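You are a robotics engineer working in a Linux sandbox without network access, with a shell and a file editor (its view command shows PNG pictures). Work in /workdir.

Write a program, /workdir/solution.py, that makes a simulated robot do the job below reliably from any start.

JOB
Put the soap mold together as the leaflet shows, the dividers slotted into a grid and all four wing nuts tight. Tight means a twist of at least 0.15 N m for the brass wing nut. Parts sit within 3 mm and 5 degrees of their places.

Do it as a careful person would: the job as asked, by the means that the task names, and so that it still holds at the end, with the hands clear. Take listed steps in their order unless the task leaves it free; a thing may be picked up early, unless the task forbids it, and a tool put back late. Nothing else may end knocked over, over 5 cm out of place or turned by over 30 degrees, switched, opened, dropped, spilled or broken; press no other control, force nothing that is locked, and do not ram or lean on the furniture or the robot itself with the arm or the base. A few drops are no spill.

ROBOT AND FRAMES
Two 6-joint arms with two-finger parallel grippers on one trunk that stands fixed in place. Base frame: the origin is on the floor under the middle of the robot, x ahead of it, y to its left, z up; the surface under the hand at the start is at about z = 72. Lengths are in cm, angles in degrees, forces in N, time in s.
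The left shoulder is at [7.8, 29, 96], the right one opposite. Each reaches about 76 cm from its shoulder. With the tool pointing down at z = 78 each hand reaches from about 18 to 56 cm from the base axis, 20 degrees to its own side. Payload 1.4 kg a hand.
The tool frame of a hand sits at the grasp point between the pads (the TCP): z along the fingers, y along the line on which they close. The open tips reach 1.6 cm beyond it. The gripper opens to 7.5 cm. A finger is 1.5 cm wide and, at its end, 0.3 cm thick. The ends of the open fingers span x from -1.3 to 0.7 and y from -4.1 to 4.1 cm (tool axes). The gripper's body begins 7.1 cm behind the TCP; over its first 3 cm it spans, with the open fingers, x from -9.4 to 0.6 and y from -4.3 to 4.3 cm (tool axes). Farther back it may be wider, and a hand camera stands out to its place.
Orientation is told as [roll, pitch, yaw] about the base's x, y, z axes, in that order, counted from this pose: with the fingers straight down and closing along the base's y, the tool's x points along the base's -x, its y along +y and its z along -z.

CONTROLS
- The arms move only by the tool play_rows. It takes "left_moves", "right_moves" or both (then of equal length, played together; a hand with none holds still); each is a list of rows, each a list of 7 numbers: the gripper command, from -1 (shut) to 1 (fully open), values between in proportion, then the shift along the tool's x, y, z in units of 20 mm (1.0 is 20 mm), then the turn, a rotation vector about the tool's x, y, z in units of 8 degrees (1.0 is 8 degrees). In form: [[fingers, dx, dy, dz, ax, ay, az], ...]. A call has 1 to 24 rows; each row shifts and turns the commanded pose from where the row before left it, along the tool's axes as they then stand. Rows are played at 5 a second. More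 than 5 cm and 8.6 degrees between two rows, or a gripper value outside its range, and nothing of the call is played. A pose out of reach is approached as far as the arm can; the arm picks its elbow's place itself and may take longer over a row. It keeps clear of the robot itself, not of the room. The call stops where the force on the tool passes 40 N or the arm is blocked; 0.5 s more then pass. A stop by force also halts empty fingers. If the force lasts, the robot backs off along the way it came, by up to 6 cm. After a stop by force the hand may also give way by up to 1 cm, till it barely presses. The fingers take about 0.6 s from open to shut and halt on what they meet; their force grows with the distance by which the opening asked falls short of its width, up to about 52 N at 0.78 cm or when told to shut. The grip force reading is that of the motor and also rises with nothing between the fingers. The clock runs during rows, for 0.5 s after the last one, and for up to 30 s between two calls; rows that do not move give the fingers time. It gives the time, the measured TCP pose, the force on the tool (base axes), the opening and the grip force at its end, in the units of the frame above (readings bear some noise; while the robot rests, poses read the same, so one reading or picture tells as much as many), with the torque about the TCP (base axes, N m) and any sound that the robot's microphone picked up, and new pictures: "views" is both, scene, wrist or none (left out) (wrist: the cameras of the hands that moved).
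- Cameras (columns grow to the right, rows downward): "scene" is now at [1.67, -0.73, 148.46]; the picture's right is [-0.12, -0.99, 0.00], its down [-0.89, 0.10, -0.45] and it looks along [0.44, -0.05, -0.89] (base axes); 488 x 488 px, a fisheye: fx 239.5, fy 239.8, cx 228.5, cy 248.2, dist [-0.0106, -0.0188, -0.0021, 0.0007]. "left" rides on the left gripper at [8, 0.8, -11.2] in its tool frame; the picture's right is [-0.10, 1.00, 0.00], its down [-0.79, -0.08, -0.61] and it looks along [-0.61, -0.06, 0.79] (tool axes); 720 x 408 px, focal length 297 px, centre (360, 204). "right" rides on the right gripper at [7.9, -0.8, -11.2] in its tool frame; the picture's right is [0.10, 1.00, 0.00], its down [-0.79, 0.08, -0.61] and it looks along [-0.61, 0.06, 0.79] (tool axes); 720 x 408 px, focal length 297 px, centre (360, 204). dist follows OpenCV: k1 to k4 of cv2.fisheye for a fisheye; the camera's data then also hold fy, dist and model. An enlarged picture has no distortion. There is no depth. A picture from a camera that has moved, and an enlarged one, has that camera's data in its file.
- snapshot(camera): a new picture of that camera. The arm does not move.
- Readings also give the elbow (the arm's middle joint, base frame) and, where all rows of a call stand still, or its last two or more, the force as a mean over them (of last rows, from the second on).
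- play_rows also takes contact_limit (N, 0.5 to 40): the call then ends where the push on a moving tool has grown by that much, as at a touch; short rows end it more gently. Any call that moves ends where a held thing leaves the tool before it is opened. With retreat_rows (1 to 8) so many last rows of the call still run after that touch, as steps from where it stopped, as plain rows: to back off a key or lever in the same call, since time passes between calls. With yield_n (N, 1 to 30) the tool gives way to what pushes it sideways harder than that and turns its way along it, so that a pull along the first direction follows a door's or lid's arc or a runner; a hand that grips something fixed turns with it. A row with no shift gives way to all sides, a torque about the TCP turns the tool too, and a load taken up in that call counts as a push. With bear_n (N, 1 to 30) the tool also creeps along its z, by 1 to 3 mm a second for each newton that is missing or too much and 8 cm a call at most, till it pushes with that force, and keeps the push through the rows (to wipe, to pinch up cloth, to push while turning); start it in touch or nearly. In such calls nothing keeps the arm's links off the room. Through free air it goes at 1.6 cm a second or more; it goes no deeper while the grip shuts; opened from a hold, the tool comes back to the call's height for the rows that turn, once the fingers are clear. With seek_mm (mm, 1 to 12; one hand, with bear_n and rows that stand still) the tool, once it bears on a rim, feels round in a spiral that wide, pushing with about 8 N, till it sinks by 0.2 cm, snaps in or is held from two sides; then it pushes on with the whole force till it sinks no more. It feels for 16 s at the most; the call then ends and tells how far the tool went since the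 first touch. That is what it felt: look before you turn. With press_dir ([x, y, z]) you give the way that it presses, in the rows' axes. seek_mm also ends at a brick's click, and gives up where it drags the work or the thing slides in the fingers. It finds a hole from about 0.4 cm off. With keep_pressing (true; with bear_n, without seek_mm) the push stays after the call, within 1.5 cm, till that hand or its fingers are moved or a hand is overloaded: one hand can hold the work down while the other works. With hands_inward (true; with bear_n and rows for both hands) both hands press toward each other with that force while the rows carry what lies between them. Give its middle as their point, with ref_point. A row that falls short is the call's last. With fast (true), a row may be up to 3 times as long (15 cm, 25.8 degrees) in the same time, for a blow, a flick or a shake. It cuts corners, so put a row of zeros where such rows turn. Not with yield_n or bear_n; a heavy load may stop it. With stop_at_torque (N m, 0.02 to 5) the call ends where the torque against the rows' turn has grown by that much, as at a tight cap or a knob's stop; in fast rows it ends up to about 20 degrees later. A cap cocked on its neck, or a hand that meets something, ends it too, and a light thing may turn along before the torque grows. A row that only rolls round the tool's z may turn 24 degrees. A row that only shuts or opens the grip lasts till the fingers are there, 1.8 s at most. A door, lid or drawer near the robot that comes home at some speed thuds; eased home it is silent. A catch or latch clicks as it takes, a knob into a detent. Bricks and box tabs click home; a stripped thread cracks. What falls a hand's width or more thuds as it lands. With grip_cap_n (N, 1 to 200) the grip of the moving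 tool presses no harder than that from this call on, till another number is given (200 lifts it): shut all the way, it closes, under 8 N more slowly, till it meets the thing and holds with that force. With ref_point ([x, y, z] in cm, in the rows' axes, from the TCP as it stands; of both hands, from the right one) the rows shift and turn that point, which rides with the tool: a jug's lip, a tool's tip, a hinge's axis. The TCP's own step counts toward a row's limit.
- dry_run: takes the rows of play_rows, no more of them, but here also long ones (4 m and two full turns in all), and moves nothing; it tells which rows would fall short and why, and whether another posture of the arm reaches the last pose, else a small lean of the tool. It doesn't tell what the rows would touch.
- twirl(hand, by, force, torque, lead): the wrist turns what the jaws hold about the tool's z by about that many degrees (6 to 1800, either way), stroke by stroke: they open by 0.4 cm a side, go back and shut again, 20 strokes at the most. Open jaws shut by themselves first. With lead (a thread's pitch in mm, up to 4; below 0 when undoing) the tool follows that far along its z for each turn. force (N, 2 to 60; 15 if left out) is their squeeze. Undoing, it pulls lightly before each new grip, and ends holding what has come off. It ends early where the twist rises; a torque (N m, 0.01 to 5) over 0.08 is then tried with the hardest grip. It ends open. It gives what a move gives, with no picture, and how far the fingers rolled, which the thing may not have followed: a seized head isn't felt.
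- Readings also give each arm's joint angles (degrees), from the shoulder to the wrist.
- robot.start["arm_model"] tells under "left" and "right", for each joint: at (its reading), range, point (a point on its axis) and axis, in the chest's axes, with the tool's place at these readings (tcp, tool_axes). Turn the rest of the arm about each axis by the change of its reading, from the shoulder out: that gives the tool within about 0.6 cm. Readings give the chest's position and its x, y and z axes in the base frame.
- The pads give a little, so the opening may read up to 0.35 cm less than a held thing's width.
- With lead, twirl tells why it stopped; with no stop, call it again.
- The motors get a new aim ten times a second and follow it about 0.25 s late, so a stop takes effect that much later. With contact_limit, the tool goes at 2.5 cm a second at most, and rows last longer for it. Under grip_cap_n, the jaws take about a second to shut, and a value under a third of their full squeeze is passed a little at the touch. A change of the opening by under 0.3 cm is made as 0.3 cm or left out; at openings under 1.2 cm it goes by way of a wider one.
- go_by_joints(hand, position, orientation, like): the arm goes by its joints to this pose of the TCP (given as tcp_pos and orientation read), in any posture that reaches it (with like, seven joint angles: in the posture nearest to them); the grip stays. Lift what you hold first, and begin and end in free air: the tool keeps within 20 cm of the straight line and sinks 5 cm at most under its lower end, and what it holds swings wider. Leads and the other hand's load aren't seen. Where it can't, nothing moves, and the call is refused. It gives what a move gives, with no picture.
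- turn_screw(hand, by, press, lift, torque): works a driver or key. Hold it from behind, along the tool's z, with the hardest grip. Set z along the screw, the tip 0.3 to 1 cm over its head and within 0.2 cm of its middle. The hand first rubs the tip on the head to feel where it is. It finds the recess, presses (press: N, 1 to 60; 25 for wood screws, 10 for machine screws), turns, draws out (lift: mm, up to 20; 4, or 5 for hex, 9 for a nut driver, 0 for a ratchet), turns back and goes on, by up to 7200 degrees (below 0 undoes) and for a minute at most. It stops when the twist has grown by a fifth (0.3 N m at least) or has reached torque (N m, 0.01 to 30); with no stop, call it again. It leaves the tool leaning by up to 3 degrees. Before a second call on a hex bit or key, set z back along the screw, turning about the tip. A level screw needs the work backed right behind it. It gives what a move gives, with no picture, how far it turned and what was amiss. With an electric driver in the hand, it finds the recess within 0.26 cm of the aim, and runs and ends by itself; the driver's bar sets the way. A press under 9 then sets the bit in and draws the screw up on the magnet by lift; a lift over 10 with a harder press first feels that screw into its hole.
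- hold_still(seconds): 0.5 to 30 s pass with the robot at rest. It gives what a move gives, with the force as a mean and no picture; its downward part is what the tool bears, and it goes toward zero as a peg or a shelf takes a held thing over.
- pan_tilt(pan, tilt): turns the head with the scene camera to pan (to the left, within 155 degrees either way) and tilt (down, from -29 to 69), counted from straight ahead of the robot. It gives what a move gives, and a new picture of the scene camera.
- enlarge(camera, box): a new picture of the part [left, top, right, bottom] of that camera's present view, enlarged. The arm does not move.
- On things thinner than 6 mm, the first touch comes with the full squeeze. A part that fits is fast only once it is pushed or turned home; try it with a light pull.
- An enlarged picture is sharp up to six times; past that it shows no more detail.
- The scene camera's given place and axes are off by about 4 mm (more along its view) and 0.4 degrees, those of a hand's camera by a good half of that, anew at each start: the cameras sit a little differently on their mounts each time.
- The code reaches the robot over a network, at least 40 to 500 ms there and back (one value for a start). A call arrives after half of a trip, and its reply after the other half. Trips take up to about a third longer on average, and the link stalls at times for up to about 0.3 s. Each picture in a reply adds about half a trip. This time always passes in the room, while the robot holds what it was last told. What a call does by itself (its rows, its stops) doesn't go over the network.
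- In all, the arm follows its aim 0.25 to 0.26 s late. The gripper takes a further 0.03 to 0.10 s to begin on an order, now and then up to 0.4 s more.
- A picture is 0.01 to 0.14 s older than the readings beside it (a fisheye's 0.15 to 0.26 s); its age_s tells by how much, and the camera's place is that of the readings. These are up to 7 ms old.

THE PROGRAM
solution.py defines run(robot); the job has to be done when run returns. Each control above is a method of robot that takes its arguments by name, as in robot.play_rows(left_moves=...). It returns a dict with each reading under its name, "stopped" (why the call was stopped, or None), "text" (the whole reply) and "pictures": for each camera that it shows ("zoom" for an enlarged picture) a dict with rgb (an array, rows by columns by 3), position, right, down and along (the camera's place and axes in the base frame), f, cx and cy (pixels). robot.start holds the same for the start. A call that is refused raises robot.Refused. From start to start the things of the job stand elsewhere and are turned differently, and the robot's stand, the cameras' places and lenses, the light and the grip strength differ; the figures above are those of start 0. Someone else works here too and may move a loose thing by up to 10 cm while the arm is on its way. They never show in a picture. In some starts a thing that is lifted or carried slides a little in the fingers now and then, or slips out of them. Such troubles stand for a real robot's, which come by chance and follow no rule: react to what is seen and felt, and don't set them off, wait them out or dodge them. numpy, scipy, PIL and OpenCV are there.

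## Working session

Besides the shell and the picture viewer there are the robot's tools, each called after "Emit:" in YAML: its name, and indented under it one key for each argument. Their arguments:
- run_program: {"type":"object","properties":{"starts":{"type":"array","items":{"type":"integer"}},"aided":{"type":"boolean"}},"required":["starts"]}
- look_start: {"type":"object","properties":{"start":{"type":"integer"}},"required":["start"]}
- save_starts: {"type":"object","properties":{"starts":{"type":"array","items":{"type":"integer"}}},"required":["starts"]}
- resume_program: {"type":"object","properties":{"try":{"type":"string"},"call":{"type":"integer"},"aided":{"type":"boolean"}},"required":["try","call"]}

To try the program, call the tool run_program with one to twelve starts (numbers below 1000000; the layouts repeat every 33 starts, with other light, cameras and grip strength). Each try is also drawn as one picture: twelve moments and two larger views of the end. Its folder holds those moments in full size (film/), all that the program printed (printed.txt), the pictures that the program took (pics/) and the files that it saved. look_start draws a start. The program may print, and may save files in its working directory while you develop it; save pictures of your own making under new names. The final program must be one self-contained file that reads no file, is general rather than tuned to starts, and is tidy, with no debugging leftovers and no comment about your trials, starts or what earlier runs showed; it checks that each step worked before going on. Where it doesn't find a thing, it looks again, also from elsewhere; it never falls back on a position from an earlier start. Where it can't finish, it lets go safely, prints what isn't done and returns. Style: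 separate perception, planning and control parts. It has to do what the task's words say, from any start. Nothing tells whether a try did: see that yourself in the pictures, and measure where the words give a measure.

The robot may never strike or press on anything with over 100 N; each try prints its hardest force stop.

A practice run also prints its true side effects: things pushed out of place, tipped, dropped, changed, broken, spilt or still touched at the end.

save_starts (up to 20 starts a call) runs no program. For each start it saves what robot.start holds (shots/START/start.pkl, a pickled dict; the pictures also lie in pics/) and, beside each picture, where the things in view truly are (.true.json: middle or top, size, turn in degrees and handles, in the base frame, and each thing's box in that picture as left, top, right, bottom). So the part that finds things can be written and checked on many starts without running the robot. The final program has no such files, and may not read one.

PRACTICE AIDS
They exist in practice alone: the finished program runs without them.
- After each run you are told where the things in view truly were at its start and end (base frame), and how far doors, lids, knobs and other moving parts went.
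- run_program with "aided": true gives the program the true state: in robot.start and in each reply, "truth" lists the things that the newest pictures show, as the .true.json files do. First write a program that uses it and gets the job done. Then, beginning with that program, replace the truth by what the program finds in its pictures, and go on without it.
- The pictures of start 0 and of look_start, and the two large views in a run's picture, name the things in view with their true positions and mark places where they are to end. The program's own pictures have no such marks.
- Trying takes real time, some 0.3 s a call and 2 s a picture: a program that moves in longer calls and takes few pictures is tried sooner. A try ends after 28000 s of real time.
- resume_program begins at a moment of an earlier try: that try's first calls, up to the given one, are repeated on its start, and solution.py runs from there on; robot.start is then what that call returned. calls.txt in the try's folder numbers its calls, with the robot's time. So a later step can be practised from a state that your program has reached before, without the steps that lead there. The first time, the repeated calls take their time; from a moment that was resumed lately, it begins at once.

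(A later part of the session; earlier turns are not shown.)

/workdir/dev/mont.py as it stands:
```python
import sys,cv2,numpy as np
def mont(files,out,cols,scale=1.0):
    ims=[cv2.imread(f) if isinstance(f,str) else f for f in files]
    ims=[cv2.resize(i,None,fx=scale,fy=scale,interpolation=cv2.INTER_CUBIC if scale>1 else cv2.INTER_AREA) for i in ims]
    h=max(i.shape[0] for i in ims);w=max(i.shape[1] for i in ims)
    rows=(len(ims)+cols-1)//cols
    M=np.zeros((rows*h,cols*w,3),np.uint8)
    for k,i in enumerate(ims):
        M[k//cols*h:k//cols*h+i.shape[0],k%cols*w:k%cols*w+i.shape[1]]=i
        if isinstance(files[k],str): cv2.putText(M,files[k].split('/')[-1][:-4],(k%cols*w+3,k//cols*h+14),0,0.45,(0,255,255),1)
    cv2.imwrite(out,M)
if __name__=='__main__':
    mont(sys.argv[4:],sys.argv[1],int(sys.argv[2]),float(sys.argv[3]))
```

```bash
cd /workdir; grep -n "^class \|^def \|    def " dev/src/e_plan.py
```

```text
26:def seats_of(kind):
45:def hand_points():
63:def box_points(shape, spacing):
70:def moved(poses, shift):
76:class Terrain:
85:    def __init__(self, bodies):
94:    def _raise(self, heights, pose, solid):
107:    def _cells(self, points):
111:    def heights(self, points):
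114:    def clearance(self, points):
119:    def room(self, arm, tools, opening):
134:def shortage(have, plenty):
139:def reach_cost(arm, tools, rises=(0,), leeway=0.0):
149:def stretch_cost(arm, tools):
155:def pose_cost(arm, terrain, tools, opening, rises, leeway=0.0):
165:def signed(values):
169:def panel_grasps(kind, reach, tilts):
178:def top_grasps(kind):
185:def all_round_grasps(kind):
193:def pad_point(axes, up, rise):
201:def nut_grasps():
214:def pinches(grasps):
219:def from_top(grasps):
223:def grip_width(kind, grasps):
232:def grasp_cost(kind, grasps, fitting):
246:def resting_tools(kind, rests, grasps):
258:def jaws_round(body, tool):
273:class Pick:
278:    def __init__(self, arm, body, grasp, skew=np.zeros(3), opening=None):
282:    def skewed(self):
286:    def tool(self):
295:    def before(cls, tool):
299:    def cost(self, terrain):
318:def skews_for(body):
334:class Meetings:
344:    def __init__(self, arms, kind, grasps):
349:    def _reach(self, arm, grasps):
357:    def _extents(self, grasps):
366:    def best(self, giver, onward, grasps=None):
384:class Drags:
395:    def __init__(self, arms, body, terrain):
401:    def _ways(self, arm):
409:    def _pressing(self, ways):
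419:    def _sweeping(self, ways, ahead):
430:    def _touches(self, arm, shift):
441:    def awkwardness(self, shifts):
450:    def shifts(self):
465:    def best(self, shift):
484:class Route:
496:    def __init__(self, arms, body, goals, terrain, later=None, keep_free=()):
508:    def _all_round(self, costs):
515:    def _fitting(self, arm, grasps, leeway=0.0):
527:    def _free_rests(self, ways):
547:    def _setting_down(self, arm, grasps):
555:    def _explore(self):
580:    def _onward(self):
583:    def _best_pick(self, onward, skews, rolls, skew_costs):
607:    def pick(self):
618:    def drag(self):
632:    def move(self, arm):
646:    def aside(self, arm):
654:    def _rest_moves(self, arm, onward):
661:    def _cheapest(self, moves):
668:def on_table(points):
673:def within(outline, points):
679:def grown(outline, margin):
686:class SeatSearch:
693:    def __init__(self, sight, swings):
699:    def _nearness(self, places, width):
704:    def height(self):
708:    def drift(self):
712:    def aim(self):
721:    def missed(self):
734:def turning_cost(arm, nuts, grasps, leeway=0.0):
740:def stroke_start(arm, position):
747:def height_on_stud(nut):
751:def lowest_corner(tool):
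756:def next_stroke(arm, nut):
763:def bar_touch(arm, nut, base):
770:def stroke_cost(arm, position):
776:def base_place_cost(arms, pose):
792:def corridor(base, goal):
797:def in_the_way(things, base, goal):
799:    def blocks(body):
806:def stud_grasp(arm, terrain, base, goal):
817:def base_goal(arms, things, base):
842:def viewpoint(arms, terrain, point, eyes):
860:def joint_line(start, end, step=2.0 * DEG):
864:def nearest_joints(arm, goal):
871:def way_through_air(arm, terrain, goal):
876:    def room(path):
883:    def raised(joints, height, back):
```

```bash
cd /workdir; sed -n 480,732p dev/src/e_plan.py
```

```text
# Where a held part is to go: into its seat, onto the table, or to the other hand, which takes it with a grasp.
Move = collections.namedtuple("Move", "cost purpose pose grasp")


class Route:
    """The cheapest moves that bring a body to one of its goals.

    If need be it is set down and taken anew; a part that has fallen over is passed from hand to hand.
    """

    SET_DOWN = 1.5
    REVERSING = 4.0      # the cost of standing a fallen wall on what was its top
    SPARE = 1.4          # how much wider than the part the fingers are when they let go
    AREA = ((24, 60), (-46, 46))
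    STRAIGHT = np.zeros((1, 3)), np.zeros(1), np.zeros(1)          # no skew, no roll and no cost for them

    def __init__(self, arms, body, goals, terrain, later=None, keep_free=()):
        """A body that is only to be put aside comes with later: the terrain as it will be when it is taken again."""
        self.arms, self.body, self.kind, self.goals = arms, body, body.kind, np.array(goals)
        self.terrain, self.later, self.keep_free, self.clearing = terrain, later or terrain, keep_free, bool(later)
        held = [inverse(arm.hold) for arm in arms if arm.load is body]
        self.stands = not self.kind.endswith("divider")
        self.upset = self.kind != "nut" and (not (self.stands and from_top(held[0])) if held else body.fallen)
        self.grasps = all_round_grasps(self.kind) if self.upset else GRASPS[self.kind]
        self.opening = HANDLING[self.kind].thickness + self.SPARE
        self.finish = self._all_round([self._fitting(arm, GRASPS[self.kind]).min(0, initial=np.inf) for arm in arms])
        self.rests = self.meetings = None

    def _all_round(self, costs):
        """Costs for each arm and each of the route's grasps, from those for the grasps that hold the part upright."""
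        costs = np.array(costs)
        if self.upset and self.kind in REVERSIBLE:
            costs = np.hstack([costs, costs + self.REVERSING * self.kind.endswith("wall")])
        return np.pad(costs, ((0, 0), (0, len(self.grasps) - costs.shape[1])), constant_values=np.inf)

    def _fitting(self, arm, grasps, leeway=0.0):
        """For each goal and grasp, the cost of fitting the part."""
        cost = np.tile(grasp_cost(self.kind, grasps, True), (len(self.goals), 1))
        if self.kind == "nut":
            cost += turning_cost(arm, self.goals[:, None], grasps, leeway)
        steady = np.isfinite(cost)
        tools = (self.goals[:, None] @ grasps)[steady]
        level = HANDLING[self.kind].level
        cost[steady] += pose_cost(arm, self.later, tools, self.opening - 0.4, (0, level + 1), leeway) \
            + stretch_cost(arm, moved(tools, Z * level))
        return cost

    def _free_rests(self, ways):
        """Poses on the table, turned in some ways, at which the body has room all round."""
        homes = np.array([rest_pose(self.kind, turn(Z * yaw * DEG) @ way) for way in ways for yaw in range(0, 360, 20)])
        spots = np.array([(x, y, 0) for x in np.arange(*self.AREA[0], 3.0) for y in np.arange(*self.AREA[1], 3.0)])
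        rests = moved(np.broadcast_to(homes, (len(spots), *homes.shape)), spots[:, None])
        points = carried(rests, box_points(self.body.shape, 3.0))
        points[..., 2] = TABLE_Z
        room = np.min([terrain.clearance(points) for terrain in (self.terrain, self.later)], 0).min(-1)
        free = (room > 1.5) & on_table(points).all(-1)
        for outline in self.keep_free:
            free &= ~within(outline, points).any(-1)
        usable = np.nonzero(free.any(1))[0]
        chosen, apart = [], np.full(len(usable), 8.0)
        worth = np.minimum(room[usable], 3).mean(1) / 3 * free[usable].mean(1) ** 0.3
        while len(chosen) < min(len(usable), 45):
            chosen.append(usable[np.argmax(apart * worth)])
            apart = np.minimum(apart, np.linalg.norm(spots[usable] - spots[chosen[-1]], axis=1))
        rests, room = rests[chosen][free[chosen]], room[chosen][free[chosen]]
        return rests, shortage(room - 1.5, 1.5) * 0.5 + 1.5 * (rests[:, 2, 2] < 0.5)

    def _setting_down(self, arm, grasps):
        tools = resting_tools(self.kind, self.rests, grasps)
        toppling = np.outer(self.rests[:, 2, 2] > 0.9, pinches(grasps))
        cost = np.zeros(toppling.shape)
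        for some, opening in ((toppling, HUB_HEIGHT + 0.3), (~toppling, grip_width(self.kind, grasps).max() + self.SPARE)):
            cost[some] = pose_cost(arm, self.terrain, tools[some], opening, (0, 3))
        return cost + self.cramped[:, None] + self.SET_DOWN

    def _explore(self):
        """Works out what it costs to finish from each rest, and with each grasp in hand if not at once."""
        if self.rests is not None:
            return
        self.rests, self.cramped = self._free_rests([np.eye(3), NUT_LYING][:1 + (self.kind == "nut")])
        grasps = GRASPS[self.kind]
        finish = self.finish[:, :len(grasps)]
        self.resting, holding = np.full(len(self.rests), np.inf), np.full_like(finish, np.inf)
        if len(self.rests) and self.stands:
            taking = np.array([pose_cost(arm, self.later, self.rests[:, None] @ grasps, self.opening + 0.6, (0, 3))
                               for arm in self.arms])
            leaving = taking + self.cramped[:, None] + self.SET_DOWN
            if self.kind == "nut" or self.clearing:
                leaving = np.array([self._setting_down(arm, grasps) for arm in self.arms])
            taking += grasp_cost(self.kind, grasps, False)
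            for _ in range(3):
                self.resting = (taking + np.minimum(finish, holding)[:, None]).min((0, 2))
                holding = (leaving + self.resting[:, None]).min(1)
        self.holding = self._all_round(holding)
        if self.upset:
            self.meetings = Meetings(self.arms, self.kind, self.grasps)
            for _ in range(3):
                passing = [self.meetings.best(arm, self._onward())[0] for arm in self.arms]
                self.holding = np.minimum(self.holding, passing)

    def _onward(self):
        return self.holding if self.clearing else np.minimum(self.finish, self.holding)

    def _best_pick(self, onward, skews, rolls, skew_costs):
        """The cheapest pick, given the cost of going on with each arm and grasp."""
        tools = level_pose(self.body) @ self.grasps
        pivots = carried(tools, GRIP_POINT[None])[:, 0]
        turns = Rotation.from_rotvec(skews).as_matrix()[:, None]
        askew = np.tile(tools, (len(skews), 1, 1, 1))
        askew[..., :3, :3] = turns @ tools[:, :3, :3]
        askew[..., :3, 3] = pivots + (turns @ (tools[:, :3, 3] - pivots)[..., None])[..., 0]
        base = onward[:, None] + skew_costs[:, None] + grasp_cost(self.kind, self.grasps, False)
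        base[:, (askew[..., 2, 2] > -0.35) | np.outer(rolls != 0, pinches(self.grasps) & self.upset)] = np.inf
        for arm, grasp in self.body.setbacks:
            base[self.arms.index(arm), :, np.abs(self.grasps - grasp).max((1, 2)) < 0.1] += 0.5
        guess = base + np.array([reach_cost(arm, askew, (0, 2)) for arm in self.arms])
        best, least = None, np.inf
        for index in np.argsort(guess, axis=None)[:1500]:
            a, s, g = np.unravel_index(index, guess.shape)
            if not guess[a, s, g] < least:
                break
            pick = Pick(self.arms[a], self.body, self.grasps[g], skews[s])
            cost = base[a, s, g] + pick.cost(self.terrain)
            if cost < least:
                best, least = pick, cost
        return least, best

    def pick(self):
        """The cost of the whole route and its first pick."""
        cost, pick = (np.inf, None) if self.clearing else self._best_pick(self.finish, *self.STRAIGHT)
        if cost > self.SET_DOWN:
            self._explore()
            cost, pick = self._best_pick(self._onward(), *self.STRAIGHT)
        if cost > 3 * self.SET_DOWN + 2:
            onward = self._onward() if self.upset else self.holding + self.SET_DOWN * (self.kind == "nut")
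            cost, pick = min((cost, pick), self._best_pick(onward, *skews_for(self.body)), key=lambda pair: pair[0])
        return cost, pick

    def drag(self):
        """The cost of the whole route if the body is first dragged to where it is easier to take, and that drag."""
        self._explore()
        body, options = self.body, [(np.inf, None)]
        drags = Drags(self.arms, body, self.terrain)
        for shift, awkwardness in drags.shifts():
            cost, drag = drags.best(shift)
            if np.isfinite(cost):
                self.body = Body(self.kind, shifted(body.pose, shift))
                onward = self._best_pick(self._onward(), *self.STRAIGHT)[0]
                options.append((cost + min(onward, 25) + awkwardness * (0.3 if onward < 25 else 3), drag))
        self.body = body
        return min(options, key=lambda option: option[0])

    def move(self, arm):
        """The best move for the body in an arm's hand."""
        grasp = inverse(arm.hold)
        fitting = self._fitting(arm, grasp[None], 0.35)[:, 0] + (np.inf if self.clearing else 0)
        moves = [Move(cost, "fit", goal, None) for cost, goal in zip(fitting, self.goals)]
        if fitting.min(initial=np.inf) > self.SET_DOWN:
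            self._explore()
            if self.kind == "nut" or from_top(grasp):
                moves += self._rest_moves(arm, self.resting)
            if self.meetings:
                (cost,), (pose,), (other,) = self.meetings.best(arm, self._onward(), grasp[None])
                moves.append(Move(cost, "pass", pose, other))
        return self._cheapest(moves)

    def aside(self, arm):
        """The best place for setting the body in an arm's hand down, in the way that the grasp allows."""
        self._explore()
        if self.kind == "nut" or from_top(inverse(arm.hold)):
            return self._cheapest(self._rest_moves(arm, np.minimum(self.resting, 20)))
        self.rests, self.cramped = self._free_rests([turn(X * quarter * np.pi / 2) for quarter in (1, 2, 3)])
        return self._cheapest(self._rest_moves(arm, 0))

    def _rest_moves(self, arm, onward):
        costs = self._setting_down(arm, inverse(arm.hold)[None])[:, 0] + onward \
            + 0.004 * np.linalg.norm(self.rests[:, :3, 3] - self.body.position, axis=1)
        for place in self.body.bad_rests:
            costs += 0.5 * (np.linalg.norm(self.rests[:, :3, 3] - place, axis=1) < 10)
        return [Move(cost, "rest", rest, None) for cost, rest in zip(costs, self.rests)]

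    def _cheapest(self, moves):
        moves = [move for move in moves if np.isfinite(move.cost)]
        if not moves:
            raise Trouble(f"no place to take the {self.kind} to")
        return min(moves, key=lambda move: move.cost)


def on_table(points):
    """Which points lie well within the table's top, and not too near the robot."""
    return (points[..., 0] > 18) & (np.abs(points[..., 1] + 4) < 55)


def within(outline, points):
    """Which points lie inside a convex outline, seen from above."""
    planes = ConvexHull(outline).equations
    return (points[..., :2] @ planes[:, :2].T + planes[:, 2] < 0).all(-1)


def grown(outline, margin):
    ring = margin * np.array([(np.cos(a), np.sin(a)) for a in np.arange(8) * np.pi / 4])
    return cv2.convexHull((outline[:, None] + ring).reshape(-1, 2).astype(np.float32))[:, 0]


# ---- feeling for a seat ----

class SeatSearch:
    """Guesses at how far a seat is from where the pictures put it; each tap that misses thins them out.

    A guess is a shift in x, y and z and a swing of the part's ends. Pictures are least sure along their line of
    sight, and the height at which taps land tells about that.
    """

    def __init__(self, sight, swings):
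        draws = np.random.default_rng(0).standard_t(3, (600, 5)).clip(-7, 7)
        self.guesses = draws[:, :4] * (0.06, 0.06, 0.07, 0.04 * swings) + 0.11 * draws[:, 4:] * np.r_[sight, 0]
        self.weights, self.heights, self.drifts = np.ones(len(draws)), [], []
        self.last = None                  # where the last tap was aimed and where it landed

    def _nearness(self, places, width):
        apart = places[..., None, :] - self.guesses
        return np.exp(-0.5 * ((np.hypot(apart[..., 0], apart[..., 1]) + np.abs(apart[..., 3])) / width) ** 2)

    @property
    def height(self):
        return float(np.median(self.heights + [0.0] * (len(self.heights) < 2)))

    @property
    def drift(self):
        """By how much taps tend to land off their aim."""
        return sum(self.drifts[-5:], np.zeros(4)) / (len(self.drifts[-5:]) + 0.7) * (1, 1, 0, 1)

    def aim(self):
        belief = self.weights
        if self.heights:
            belief = belief * (0.003 + np.exp(-0.5 * ((self.guesses[:, 2] - np.median(self.heights)) / 0.1) ** 2))
        nearness = self._nearness(self.guesses, 0.13) * belief
        best = nearness[nearness.sum(1).argmax()]
        aim = best @ self.guesses / best.sum()
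        return np.r_[aim[:2], self.height, aim[3]] - self.drift

    def missed(self):
        aim, landing = self.last
        self.weights = self.weights ** 0.98 * (1 - 0.65 * self._nearness(landing, 0.11))
        self.heights.append(landing[2])
        self.drifts.append(landing - aim)


# ---- the screwing stroke ----

WOUND_BACK = 95 * DEG          # the last joint's angle at the start of a stroke
CLEAR_OF_BAR = 0.14            # how much higher on its hub a nut is taken once it is down on its bar
```

```bash
cd /workdir; cat dev/tr.sh; ls runs/056_start118 | head -40; grep -n "TROUBLE\|Setback" runs/056_start118/printed.txt | cut -c1-200 | head -30; ls runs/056_start103 | head -40
```

```text
#!/bin/sh
# tr.sh RUN from to [pattern]
awk -v a=$2 -v b=$3 '$1>=a && $1<=b {$2="";print}' /workdir/runs/$1/trace.txt | grep -E "${4:-.}" | sed 's/  */ /g; s/\[ /[/g; s/ \]/]/g; s/\b0\.\([0-9]\)/.\1/g' | cut -c1-170
calls.txt
film
film.png
log.pkl
look_0017_0.jpg
look_0017_1.jpg
look_0020_0.jpg
look_0020_1.jpg
look_0028_0.jpg
look_0028_1.jpg
look_0037_0.jpg
look_0037_1.jpg
look_0041_0.jpg
look_0041_1.jpg
look_0047_0.jpg
look_0047_1.jpg
look_0056_0.jpg
look_0056_1.jpg
look_0060_0.jpg
look_0060_1.jpg
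look_0066_0.jpg
look_0066_1.jpg
look_0075_0.jpg
look_0075_1.jpg
look_0079_0.jpg
look_0081_0.jpg
look_0092_0.jpg
look_0092_1.jpg
look_0096_0.jpg
look_0096_1.jpg
look_0102_0.jpg
look_0102_1.jpg
look_0109_0.jpg
look_0109_1.jpg
look_0112_0.jpg
look_0112_1.jpg
look_0116_0.jpg
look_0124_0.jpg
look_0124_1.jpg
look_0128_0.jpg
1:Setback at 1072 s: the nut does not go into its seat.
2:Setback at 1074 s: no place to take the nut to.
3:Setback at 1074 s: no place to take the nut to.
4:Setback at 1074 s: no place to take the nut to.
5:Setback at 1074 s: no place to take the nut to.
6:Setback at 1074 s: no place to take the nut to.
7:Setback at 1074 s: no place to take the nut to.
8:Setback at 1074 s: no place to take the nut to.
9:Setback at 1074 s: no place to take the nut to.
10:Setback at 1074 s: no place to take the nut to.
11:Setback at 1074 s: no place to take the nut to.
12:Setback at 1074 s: no place to take the nut to.
calls.txt
film
film.png
log.pkl
look_0017_0.jpg
look_0017_1.jpg
look_0020_0.jpg
look_0020_1.jpg
look_0026_0.jpg
look_0026_1.jpg
look_0035_0.jpg
look_0035_1.jpg
look_0040_0.jpg
look_0040_1.jpg
look_0046_0.jpg
look_0046_1.jpg
look_0054_0.jpg
look_0054_1.jpg
look_0057_0.jpg
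look_0057_1.jpg
look_0060_0.jpg
look_0060_1.jpg
look_0066_0.jpg
look_0066_1.jpg
look_0075_0.jpg
look_0075_1.jpg
look_0080_0.jpg
look_0082_0.jpg
look_0093_0.jpg
look_0093_1.jpg
look_0098_0.jpg
look_0098_1.jpg
look_0104_0.jpg
look_0104_1.jpg
look_0112_0.jpg
look_0112_1.jpg
look_0117_0.jpg
look_0117_1.jpg
look_0123_0.jpg
look_0123_1.jpg
```

```bash
cd /workdir; ls runs/056_start118 | grep -v look_; sh dev/tr.sh 056_start118 500 600 | grep -v "tap False" | tail -30;  sh dev/tr.sh 056_start118 500 600 "tap" | sed -n '1,6p;40,48p'; cat dev/lib.py | head -80
```

```text
calls.txt
film
film.png
log.pkl
pics
printed.txt
solution.py
state_0013_calibrated.pkl
state_0092_drawn.pkl
state_0109_long_wall.pkl
state_0142_long_wall.pkl
state_0164_short_wall.pkl
state_0204_short_wall.pkl
state_0223_white_divider.pkl
state_0239_white_divider.pkl
state_0260_green_divider.pkl
state_0286_green_divider.pkl
state_0304_green_divider.pkl
state_0322_green_divider.pkl
state_0341_bar.pkl
state_0364_bar.pkl
state_0381_nut.pkl
state_0485_tight.pkl
trace.txt
502 inspect .53
502 lies [-.31 .43 0. 0. 0. -.77]
502 true ([53.3, -.5, 73.0], -100.0, 0)
502 plan nut 1.38 [53.85 -.75 72.01]
509 inspect .54
509 take right nut [.06 .49 0. 0. 0. 1.64] skew [0. 0. 0.]
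514 down [.92 .56 -.02] [-.22 -.83 1.74 -1.61]
515 shut 1.37 [-1.13 -1.31 .41]
520 align .37 .55 [-.14 .79 .08 -.14 .79 .08] [-.67 .78 -.89] err [.55 -.83 .77] t4 -1.0
532 align .35 .56 [-.04 .08 -.56 -.04 .08 -.56] [-.67 .78 -1.83] err [.53 -.95 .73] t3 -1.0
544 align .39 .57 [-.01 .1 -.47 -.01 .1 -.47] [-.67 .78 -1.55] err [.5 -.93 .71] t5 -3.0
556 align .39 .55 [-.06 .05 -.26 -.06 .05 -.26] [-.67 .78 -1.15] err [.53 -.88 .75] t4 -2.0
568 align .37 .56 [-.1 .02 -.08 -.1 .02 -.08] [-.67 .78 -1.9] err [.5 -.89 .73] t3 -2.0
580 align .36 .56 [-.03 .1 -.53 -.03 .1 -.53] [-.67 .78 -2.08] err [.56 -.93 .71] t3 -1.0
588 TROUBLE the nut does not go into its seat
589 TROUBLE no place to take the nut to
589 TROUBLE no place to take the nut to
589 TROUBLE no place to take the nut to
589 TROUBLE no place to take the nut to
589 TROUBLE no place to take the nut to
589 TROUBLE no place to take the nut to
589 TROUBLE no place to take the nut to
589 TROUBLE no place to take the nut to
589 TROUBLE no place to take the nut to
589 TROUBLE no place to take the nut to
589 TROUBLE no place to take the nut to
521 tap False [0. -0. 0. 0.] [0. 0. 0. 0.] [-.02 .38 .34 0.] -.34 err [.58 -1.06 .64] t4
522 tap False [.05 -.07 .17 0.] [-.01 .22 0. 0.] [-.13 .12 .31 0.] -.13 err [.58 -1.12 .7] t4
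523 tap False [.06 -.09 .32 0.] [-.08 .29 0. 0.] [-.07 -.15 .37 0.] -.05 err [.54 -1.08 .56] t4
524 tap False [.09 -.11 .34 0.] [-.11 .28 0. 0.] [-.09 -.11 .38 0.] -.04 err [.52 -1.14 .58] t4
525 tap False [.12 -.15 .35 0.] [-.15 .28 0. 0.] [-.02 -.14 .44 0.] -.08 err [.58 -1.17 .63] t4
526 tap False [.15 -.19 .37 0.] [-.17 .28 0. 0.] [-.03 -.15 .44 0.] -.07 err [.58 -1.08 .63] t4
576 tap False [.34 -.49 .45 0.] [-.22 .68 -0. 0.] [.08 -.09 .42 0.] .03 err [.69 -1.04 .61] t5
581 tap False [.34 -.49 .44 0.] [-.28 .77 -0. 0.] [.13 -.22 .41 0.] .03 err [.73 -1.17 .6] t5
582 tap False [.34 -.49 .44 0.] [-.34 .84 -0. 0.] [.13 -.22 .4 0.] .04 err [.73 -1.17 .6] t6
583 tap False [.34 -.49 .44 0.] [-.39 .9 -0. 0.] [.13 -.24 .39 0.] .05 err [.74 -1.2 .58] t6
584 tap False [.34 -.49 .44 0.] [-.44 .94 -0. 0.] [.12 -.24 .38 0.] .06 err [.73 -1.2 .57] t6
585 tap False [.34 -.49 .44 0.] [-.49 .98 -0. 0.] [.14 -.24 .38 0.] .06 err [.75 -1.2 .57] t6
586 tap False [.34 -.5 .44 0.] [-.52 1.01 -0. 0.] [.16 -.24 .39 0.] .05 err [.77 -1.2 .58] t6
587 tap False [.35 -.5 .44 0.] [-.56 1.04 -0. 0.] [.15 -.23 .38 0.] .06 err [.76 -1.19 .58] t6
import glob,pickle,json,sys,time,os
_src=''.join(open(f).read() for f in sorted(glob.glob('/workdir/dev/src/*.py')))
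open('/tmp/_built.py','w').write(_src)
exec(compile(_src,'/tmp/_built.py','exec'))
np.set_printoptions(precision=2,suppress=True,linewidth=200)
KIND={'long mold wall':'long wall','short mold wall':'short wall','dark clamp bar':'bar','long white divider':'white divider','short green divider':'green divider'}
def nut_lying(c,yaw):
    ax=np.array([np.cos(yaw),np.sin(yaw),0]); return frame(np.array([c[0],c[1],72.75])-0.95*ax,np.column_stack([np.cross(Z,ax),Z,ax]))
def truth_bodies(T):
    out=[]
    for t in T:
        c=t['centre'];y=t['yaw']*DEG
        if t['name'] in KIND: out.append(Body(KIND[t['name']],flat(*c,y)))
        elif 'nut' in t['name']: out.append(Body('nut',nut_lying(c,y-np.pi/2)))
        elif 'base' in t['name']: out.append(Body('base',flat(c[0],c[1],72,y+np.pi/2)))
        elif 'narrow' in t['name']: out.append(Body('white rack',flat(c[0],c[1],72,y+np.pi/2)))
        elif 'wide' in t['name']: out.append(Body('green rack',flat(c[0],c[1],72,y+np.pi/2)))
    return out
def overlay(view,targets,scenery=(),k=2,gap=4.0,score=True):
    im=cv2.resize(view.rgb.astype(np.uint8)[...,::-1],None,fx=k,fy=k,interpolation=cv2.INTER_CUBIC)
    e=Edges(view,targets,scenery,gap)
    if len(e.owner):
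        s=e.scores(1).max(1)
        for p,q in zip(e.pixels,s):
            c=tuple(int(v) for v in np.rint(((p+.5)*k-.5)*16))
            cv2.circle(im,c,14 if k>1 else 8,(0,int(255*min(1,q*2)),int(255*min(1,2-2*q))) if score else (255,0,255),-1,cv2.LINE_AA,4)
    return im
sys.path.insert(0,'/workdir/dev')
from mont import mont
def start0():
    L=pickle.load(open('/workdir/runs/008_start0/log.pkl','rb'))
    B=[b for b in truth_bodies(L[0][2]['truth'])]
    return B+[Body('base',flat(55,-2,72)),Body('white rack',flat(49.5,31.6,72,2*DEG)),Body('green rack',flat(46.2,-27.2,72,5*DEG))]

def read_tool(r,h): return frame(r[h+'_tcp_pos'],tool_rotation(r[h+'_orientation']))
def wrist_view(r,h,key=None):
    return View(r['pictures'][key or h],blockers=gripper_bodies(read_tool(r,h),r[h+'_grip_width']))
def tw(a,b): return twist_between(a,b)*[1,1,1,57.3,57.3,57.3]
def draw_layout(things,title='',k=3.0,extra=()):
    W,H=int(150*k),int(92*k)
    im=np.full((H,W,3),235,np.uint8)
    f=lambda p:np.rint(np.column_stack([(72-p[:,1])*k,(97-p[:,0])*k])*16).astype(np.int32)
    for s in (1,-1):
        for r in (49,61): cv2.circle(im,tuple(int(v) for v in f(np.array([[6,30*s]]))[0]),int(r*k*16),(190,190,190),1,cv2.LINE_AA,4)
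    col={'base':(60,110,160),'long wall':(60,170,230),'short wall':(30,140,255),'bar':(40,40,80),'nut':(0,0,255),'white divider':(255,255,255),'green divider':(0,160,0),'leaflet':(200,180,180),'white rack':(150,150,150),'green rack':(150,150,150)}
    for b in things:
        cv2.fillConvexPoly(im,f(footprint(b)),col[b.kind],cv2.LINE_AA,4)
        if b.kind.endswith('wall'):
            p=f(apply(b.pose,[(0,0,0),(0,-2.5,0)]));cv2.line(im,tuple(map(int,p[0])),tuple(map(int,p[1])),(0,0,0),1,cv2.LINE_AA,4)
        if b.kind=='nut':
            p=f(apply(b.pose,[(0,0,0),(0,0,4)]));cv2.line(im,tuple(map(int,p[0])),tuple(map(int,p[1])),(0,0,0),1,cv2.LINE_AA,4)
    for b in extra: cv2.polylines(im,[f(footprint(b))],True,(200,0,200),1,cv2.LINE_AA,4)
    cv2.putText(im,title,(4,14),0,.5,(0,0,0),1,cv2.LINE_AA);cv2.rectangle(im,(0,0),(W-1,H-1),(0,0,0))
    return im
def layouts():
    return {k:[Body(a,p) for a,p in v] for k,v in pickle.load(open('/workdir/dev/layouts.pkl','rb')).items()}

from PIL import Image
def pic_groups(run):
    g={}
    for f in sorted(glob.glob(run+'/pics/*.png'),key=lambda f:int(os.path.basename(f).split('_')[0])):
        n,c=os.path.basename(f)[:-4].split('_');g.setdefault(int(n),{})[c]=f
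    return list(g.values())
def load_pic(f):
    d=json.load(open(f[:-4]+'.json'));d['rgb']=np.array(Image.open(f).convert('RGB'));return d
class Replay:
    def __init__(s,run):
        run='/workdir/runs/'+run;s.L=pickle.load(open(run+'/log.pkl','rb'));s.G=pic_groups(run);s.i=0;s.g=0;s.start=s.L[0][2]
    def __getattr__(s,name):
        def call(**kw):
            s.i+=1;n,k,r,_=s.L[s.i];assert n==name,(s.i,n,name);r=dict(r)
            if n in('snapshot','enlarge','pan_tilt') or k.get('views'):
                s.g+=1;r['pictures']={c:load_pic(f) for c,f in s.G[s.g].items()}
            return r
        return call
def replay_calib(run):
    robot=Replay(run);rig=Rig(robot)
    rig.follow({a:spaced(a.side,[a.joints,posture(PARKED,a.side)],3.5) for a in rig.arms})
    rig.aim_head();V=rig.overview();things=survey(V)
    sights=calibrate(rig,things,V)
```

```bash
cd /workdir; grep -n "align" runs/056_start103/trace.txt | head -12 | cut -c1-200; sh dev/tr.sh 056_start103 60 135 | head -60
```

```text
55:104 200s   align 0.78 0.74 [0.34 0.2  0.24 0.39 0.2  0.37] [ 0.05 -0.02 -0.09] err [ 0.03 -0.01 -0.04] t2 36.0
68:123 233s   align 0.63 0.75 [ 0.02  2.37  0.38  0.55  2.56 -2.77] [-0.09 -0.5   3.69] err [ 0.04 -0.09 -0.06] t8 -37.0
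70:126 235s   align 0.67 0.76 [-0.53  2.41 -0.36  0.51  2.52 -2.82] [-0.08 -0.37  4.59] err [ 0.05 -0.03  0.05] t6 -30.0
72:129 237s   align 0.7 0.75 [-0.93  2.37 -0.13  0.28  2.44 -2.28] [-0.02 -0.35  6.19] err [ 0.06 -0.05  0.04] t5 -30.0
74:132 239s   align 0.7 0.74 [-1.38  2.41 -0.31  0.31  2.34 -1.91] [ 0.   -0.32  8.35] err [-0.07 -0.08  0.04] t4 -33.0
84:144 260s   align 0.7 0.74 [-1.07 -0.39  3.    0.1  -0.59  3.23] [-0.45 -0.1  15.13] err [-0.08 -0.04  0.17] t4 -41.0
86:148 264s   align 0.72 0.72 [ 0.67 -3.59  1.54 -0.79 -3.05  4.67] [-0.01 -0.22 14.79] err [-0.19 -0.09  0.14] t9 -56.0
88:152 268s   align 0.75 0.73 [ 0.16 -0.83  0.09 -0.27 -0.73  0.83] [-0.   -0.24 14.91] err [-0.09 -0.03  0.12] t2 -58.0
90:156 271s   align 0.77 0.73 [ 0.08 -0.18  0.31  0.01 -0.16  0.43] [-0.   -0.24 14.9 ] err [-0.18 -0.09  0.13] t0 -59.0
105:180 330s   align 0.73 0.73 [-0.3  -0.22  0.39 -0.29 -0.19  0.62] [-0.04  0.48 -1.07] err [-0.12  0.03  0.3 ] t1 4.0
133:221 396s   align 0.67 0.69 [0.03 0.17 0.56 0.03 0.17 0.45] [ 0.02  0.19 -0.08] err [-0.17  0.08  0.11] t1 18.0
145:240 430s   align 0.6 0.71 [-0.15  0.33  0.33 -0.28  0.36 -0.1 ] [-0.07 -0.04  0.11] err [-0.06  0.07  0.02] t1 -29.0
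60 inspect .51
60 take left nut [-.02 -.01 0. .08 -.91 -.71] skew [0. 0. 0.]
62 down [.03 .01 -.09] [.07 .2 .18 .07]
63 shut .9 [.02 .02 -.08]
66 held .5 [-.09 .04 .01 .7 1.8 1.33] ([34.2, -9.1, 74.8], -153.0, 90)
70 touch .6 .11 [-2.1, .8, 4.5]
70 set [-.25 -.13 .11 -.72 1.28 .39]
75 inspect .45
75 lies [.24 .24 0. 0. 0. .75]
75 true ([30.2, 13.8, 73.0], -19.0, 0)
85 studs [.55, .59]
93 base .76 [.55 .06 0. 0. 0. -.42] [.63 -.1 0. 0. 0. -1.25]
93 plan long wall .38 [45.31 6.73 74.5]
98 inspect .76
98 grooves 2.36
98 take right long wall [.08 -0. 0. 0. 0. .03] skew [0. 0. 0.]
99 down [-.25 .02 -.1] [.18 .1 -.34 -.11]
100 shut 2.15 [-.24 .01 -.01]
104 align .78 .74 [.34 .2 .24 .39 .2 .37] [.05 -.02 -.09] err [.03 -.01 -.04] t2 36.0
104 grooves 1.85
105 tap False [0. -0. 0. 0.] [0. 0. 0. 0.] [-.24 -.12 .02 .04] -.05 err [-.01 .07 -.02] t0
107 tap True [.01 -.01 .01 0.] [-.14 -.07 0. .02] [-.02 -.08 -.38 -.01] .78 err [-.01 -.05 .02] t0
108 home 0 [.03 .01 -.07 -0. .01 .04] [-.7, -2.3, 6.3] err [-.06 .1 -0.] t0
112 seen [.76] .03 0 False
112 FITTED long wall ([28.6, -12.1, 76.9], 89.0, 0)
112 plan long wall 1.47 [56.98 13.48 74.5]
117 inspect .77
117 grooves .24
117 take left long wall [-.02 0. 0. 0. 0. -.07] skew [0. 0. 0.]
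118 down [.18 .28 -.12] [-.02 .32 .57 .08]
119 shut 2.15 [.12 .24 -.12]
123 align .63 .75 [.02 2.37 .38 .55 2.56 -2.77] [-.09 -.5 3.69] err [.04 -.09 -.06] t8 -37.0
123 grooves .43
126 align .67 .76 [-.53 2.41 -.36 .51 2.52 -2.82] [-.08 -.37 4.59] err [.05 -.03 .05] t6 -30.0
126 grooves .98
129 align .7 .75 [-.93 2.37 -.13 .28 2.44 -2.28] [-.02 -.35 6.19] err [.06 -.05 .04] t5 -30.0
129 grooves 1.06
132 align .7 .74 [-1.38 2.41 -.31 .31 2.34 -1.91] [0. -.32 8.35] err [-.07 -.08 .04] t4 -33.0
132 grooves 1.8
134 tap False [0. 0. 0. 0.] [0. 0. 0. 0.] [.29 -0. .62 .03] -.86 err [.8 -1.55 .17] t3
135 tap False [-.03 0. .31 -.01] [.17 -0. 0. .02] [.25 .01 .69 .04] -.63 err [.74 -1.43 .14] t4
```

```bash
cd /workdir; sed -n 118,127p runs/056_start103/calls.txt | cut -c1-260; ls runs/056_start103 | grep "look_01[12]"; python3 dev/mont.py /tmp/m.png 2 0.5 runs/056_start103/look_0117_0.jpg runs/056_start103/look_0117_1.jpg runs/056_start103/look_0123_0.jpg runs/056_start103/look_0123_1.jpg; python3 -c "
from PIL import Image; print(Image.open('/tmp/m.png').size)"
```

```text
118 225.8 s play_rows
119 226.7 s play_rows
120 227.9 s play_rows
121 232.9 s play_rows
122 233.0 s snapshot
123 233.0 s enlarge
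124 234.7 s play_rows
125 234.8 s snapshot
126 234.8 s enlarge
127 236.9 s play_rows
look_0112_0.jpg
look_0112_1.jpg
look_0117_0.jpg
look_0117_1.jpg
look_0123_0.jpg
look_0123_1.jpg
look_0126_0.jpg
look_0126_1.jpg
look_0129_0.jpg
look_0129_1.jpg
(720, 488)
```

```bash
cd /workdir; sed -n 856,910p dev/src/e_plan.py; sed -n 70,160p dev/src/e_plan.py
```

```text
        raise Trouble("there is no place to look from")
    return arm, tool


def joint_line(start, end, step=2.0 * DEG):
    return np.linspace(start, end, int(np.abs(end - start).max() / step) + 2)


def nearest_joints(arm, goal):
    """The joint angles well within their limits that bring the tool nearest to a goal, its place before its lean."""
    low, high = JOINT_LOW + 4 * DEG, JOINT_HIGH - 4 * DEG
    return least_squares(lambda joints: twist_between(arm.trim @ arm.model.tool(joints), goal) * (1, 1, 1, 6, 6, 6),
                         np.clip(arm.joints, low + 1e-6, high - 1e-6), bounds=(low, high)).x


def way_through_air(arm, terrain, goal):
    """Legs of joint angles that lead an arm, with its load, up, across and down to other joint angles."""
    load = apply(arm.hold, box_points(arm.load.shape, 1.2)) if arm.load else np.zeros((0, 3))
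    opening = max(arm.width, arm.opening)

    def room(path):
        tools = np.array([arm.model.tool(joints) for joints in path])
        points = carried(tools, load)
        under = np.minimum(terrain.clearance(points), points[..., 2] - TABLE_Z).min(1, initial=3) - 0.2
        return np.min([terrain.room(arm, tools, opening), under, tools[:, 2, 3] - TABLE_Z - 1.6,
                       3 * body_margin(np.array(path), arm.side)], 0)

    def raised(joints, height, back):
        """The way from some joint angles up to a height, drawing in toward the shoulder as far as is needed."""
        tool = arm.model.tool(joints)
        inward = unit((SHOULDER * (1, arm.side, 1) - tool[:3, 3]) * (1, 1, 0))
        up = max(height - tool[2, 3], 0)
        for pull in back + np.array([0, 2, 4, 7, 11]):
            path = arm.model.joints_for(np.array([shifted(tool, (Z * up + inward * pull) * share)
                                                  for share in np.linspace(0, 1, int(up + abs(pull)) + 2)]))
            if joint_margin(path).min() > min(joint_margin(joints), 2 * DEG) - 1 * DEG:
                return path
        return np.array([joints, joints])

    options = []
    for height, back in ((0, 0), (81, 0), (85, 0), (88, 0), (91, 0), (95, 0), (100, 0), (88, 6), (94, 8), (102, 10),
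                         (86, -5), (91, -5), (91, -10), (97, -10)):
        up, down = raised(arm.joints, height, back), raised(goal, height, back)[::-1]
        legs = up, joint_line(up[-1], down[0]), down
        first, across, last = (room(leg) for leg in legs)
        spare = min(first.min() - min(first[0], 0.3), last.min() - min(last[-1], 0.3), across.min() - 1.0)
        if spare > -0.15:
            return legs
        options.append((spare, legs))
    spare, legs = max(options, key=lambda option: option[0])
    if spare < -1.0:
        raise Trouble(f"the {arm.hand} arm finds no free way")
    return legs


def moved(poses, shift):
    poses = np.array(poses, float)
    poses[..., :3, 3] += shift
    return poses


class Terrain:
    """The heights of the things on the table, grown sideways by several margins."""

    CELL = 0.25
    ORIGIN, SIZE = np.array([5.0, -80.0]), np.array([400, 640])
    MARGINS = np.array([0.0, 0.25, 0.5, 1.0, 1.75, 3.0], np.float32)
    HAND, SIDES, WANTED, OVER_TABLE = hand_points()
    WRIST_MOTOR = np.array(list(itertools.product((5.0, 9.0), (-3.0, 0, 3.0), (-3.0, 3.0))))

    def __init__(self, bodies):
        heights = np.zeros(self.SIZE, np.float32)
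        for body in bodies:
            for solid in body.shape.solids:
                self._raise(heights, body.pose, solid)
        disks = [cv2.getStructuringElement(cv2.MORPH_ELLIPSE, (2 * int(m / self.CELL) + 1,) * 2)
                 for m in self.MARGINS]
        self.grown = np.stack([cv2.dilate(heights, disk) for disk in disks], -1).reshape(-1, len(disks))

    def _raise(self, heights, pose, solid):
        corners = apply(pose, solid.corners)
        mask = np.zeros(self.SIZE, np.uint8)
        outline = np.rint((corners[:, :2] - self.ORIGIN) / self.CELL).astype(np.int32)
        cv2.fillConvexPoly(mask, cv2.convexHull(outline[:, ::-1].copy()), 1)
        low = outline.min(0).clip(0)
        cells = np.argwhere(mask[low[0]:outline[:, 0].max() + 1, low[1]:outline[:, 1].max() + 1]) + low
        planes = solid.planes @ inverse(pose)
        planes = planes[planes[:, 2] > 0.2]
        tops = -((self.ORIGIN + self.CELL * cells) @ planes[:, :2].T + planes[:, 3]) / planes[:, 2]
        tops = np.minimum(tops.min(1), corners[:, 2].max())
        heights[tuple(cells.T)] = np.maximum(heights[tuple(cells.T)], tops)

    def _cells(self, points):
        cells = np.clip(((points[..., :2] - self.ORIGIN) / self.CELL + 0.5).astype(np.intp), 0, self.SIZE - 1)
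        return cells[..., 0] * self.SIZE[1] + cells[..., 1]

    def heights(self, points):
        return np.maximum(self.grown[self._cells(points), 0], TABLE_Z)

    def clearance(self, points):
        """About how far points are from the nearest thing, up to the widest margin."""
        above = points[..., 2:].astype(np.float32) - self.grown[self._cells(points)]
        return np.minimum(above, self.MARGINS).max(-1)

    def room(self, arm, tools, opening):
        """The room to spare round hand and wrist at many tool poses; negative where they would hit something."""
        local = self.HAND + np.outer(self.SIDES * opening / 2, Y)
        rooms = []
        for first in range(0, len(tools), 500):
            some = tools[first:first + 500]
            points = carried(some, local)
            free = points[..., 2] > TABLE_Z + self.OVER_TABLE
            motor = self.WRIST_MOTOR @ wrist_axes(np.nan_to_num(arm.model.joints_for(some))).transpose(0, 2, 1) \
                + carried(some, HAND_LINK[None])
            wrist = np.minimum(self.clearance(motor), motor[..., 2] - TABLE_Z).min(1) - 1.7
            rooms.append(np.minimum(np.where(free, self.clearance(points) - self.WANTED, -1.0).min(1), wrist))
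        return np.concatenate(rooms) if rooms else np.zeros(0)


def shortage(have, plenty):
    """A cost that is nil where there is plenty, one where there is just enough and infinite below that."""
    return np.where(have >= 0, np.clip(1 - have / plenty, 0, 1) ** 2, np.inf)


def reach_cost(arm, tools, rises=(0,), leeway=0.0):
    """How awkward it is for an arm to hold tool poses and to go straight up from them."""
    joints = np.array([arm.model.joints_for(moved(tools, Z * rise)) for rise in rises])
    cost = shortage(joint_margin(joints).min(0) - (2 - 5 * leeway) * DEG, 14 * DEG)
    near = np.isfinite(cost) & (tools[..., 0, 3] < 46)
    if near.any():
        cost[near] += shortage(np.min([body_margin(level[near], arm.side) for level in joints], 0) - 0.5 + leeway, 2.0)
    return cost


def stretch_cost(arm, tools):
    """An arm that is nearly straight makes its small moves less surely."""
    elbow = np.nan_to_num(arm.model.joints_for(tools)[..., 2])
    return np.clip((-elbow - 15 * DEG) / (33 * DEG), 0, 2) ** 2


def pose_cost(arm, terrain, tools, opening, rises, leeway=0.0):
    """The reach's cost together with that of too little room; a leeway gives up some of the margins."""
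    cost = reach_cost(arm, tools, rises, leeway)
    possible = np.isfinite(cost)
    cost[possible] += shortage(terrain.room(arm, tools[possible], opening) + leeway, 1.0)
    return cost
```

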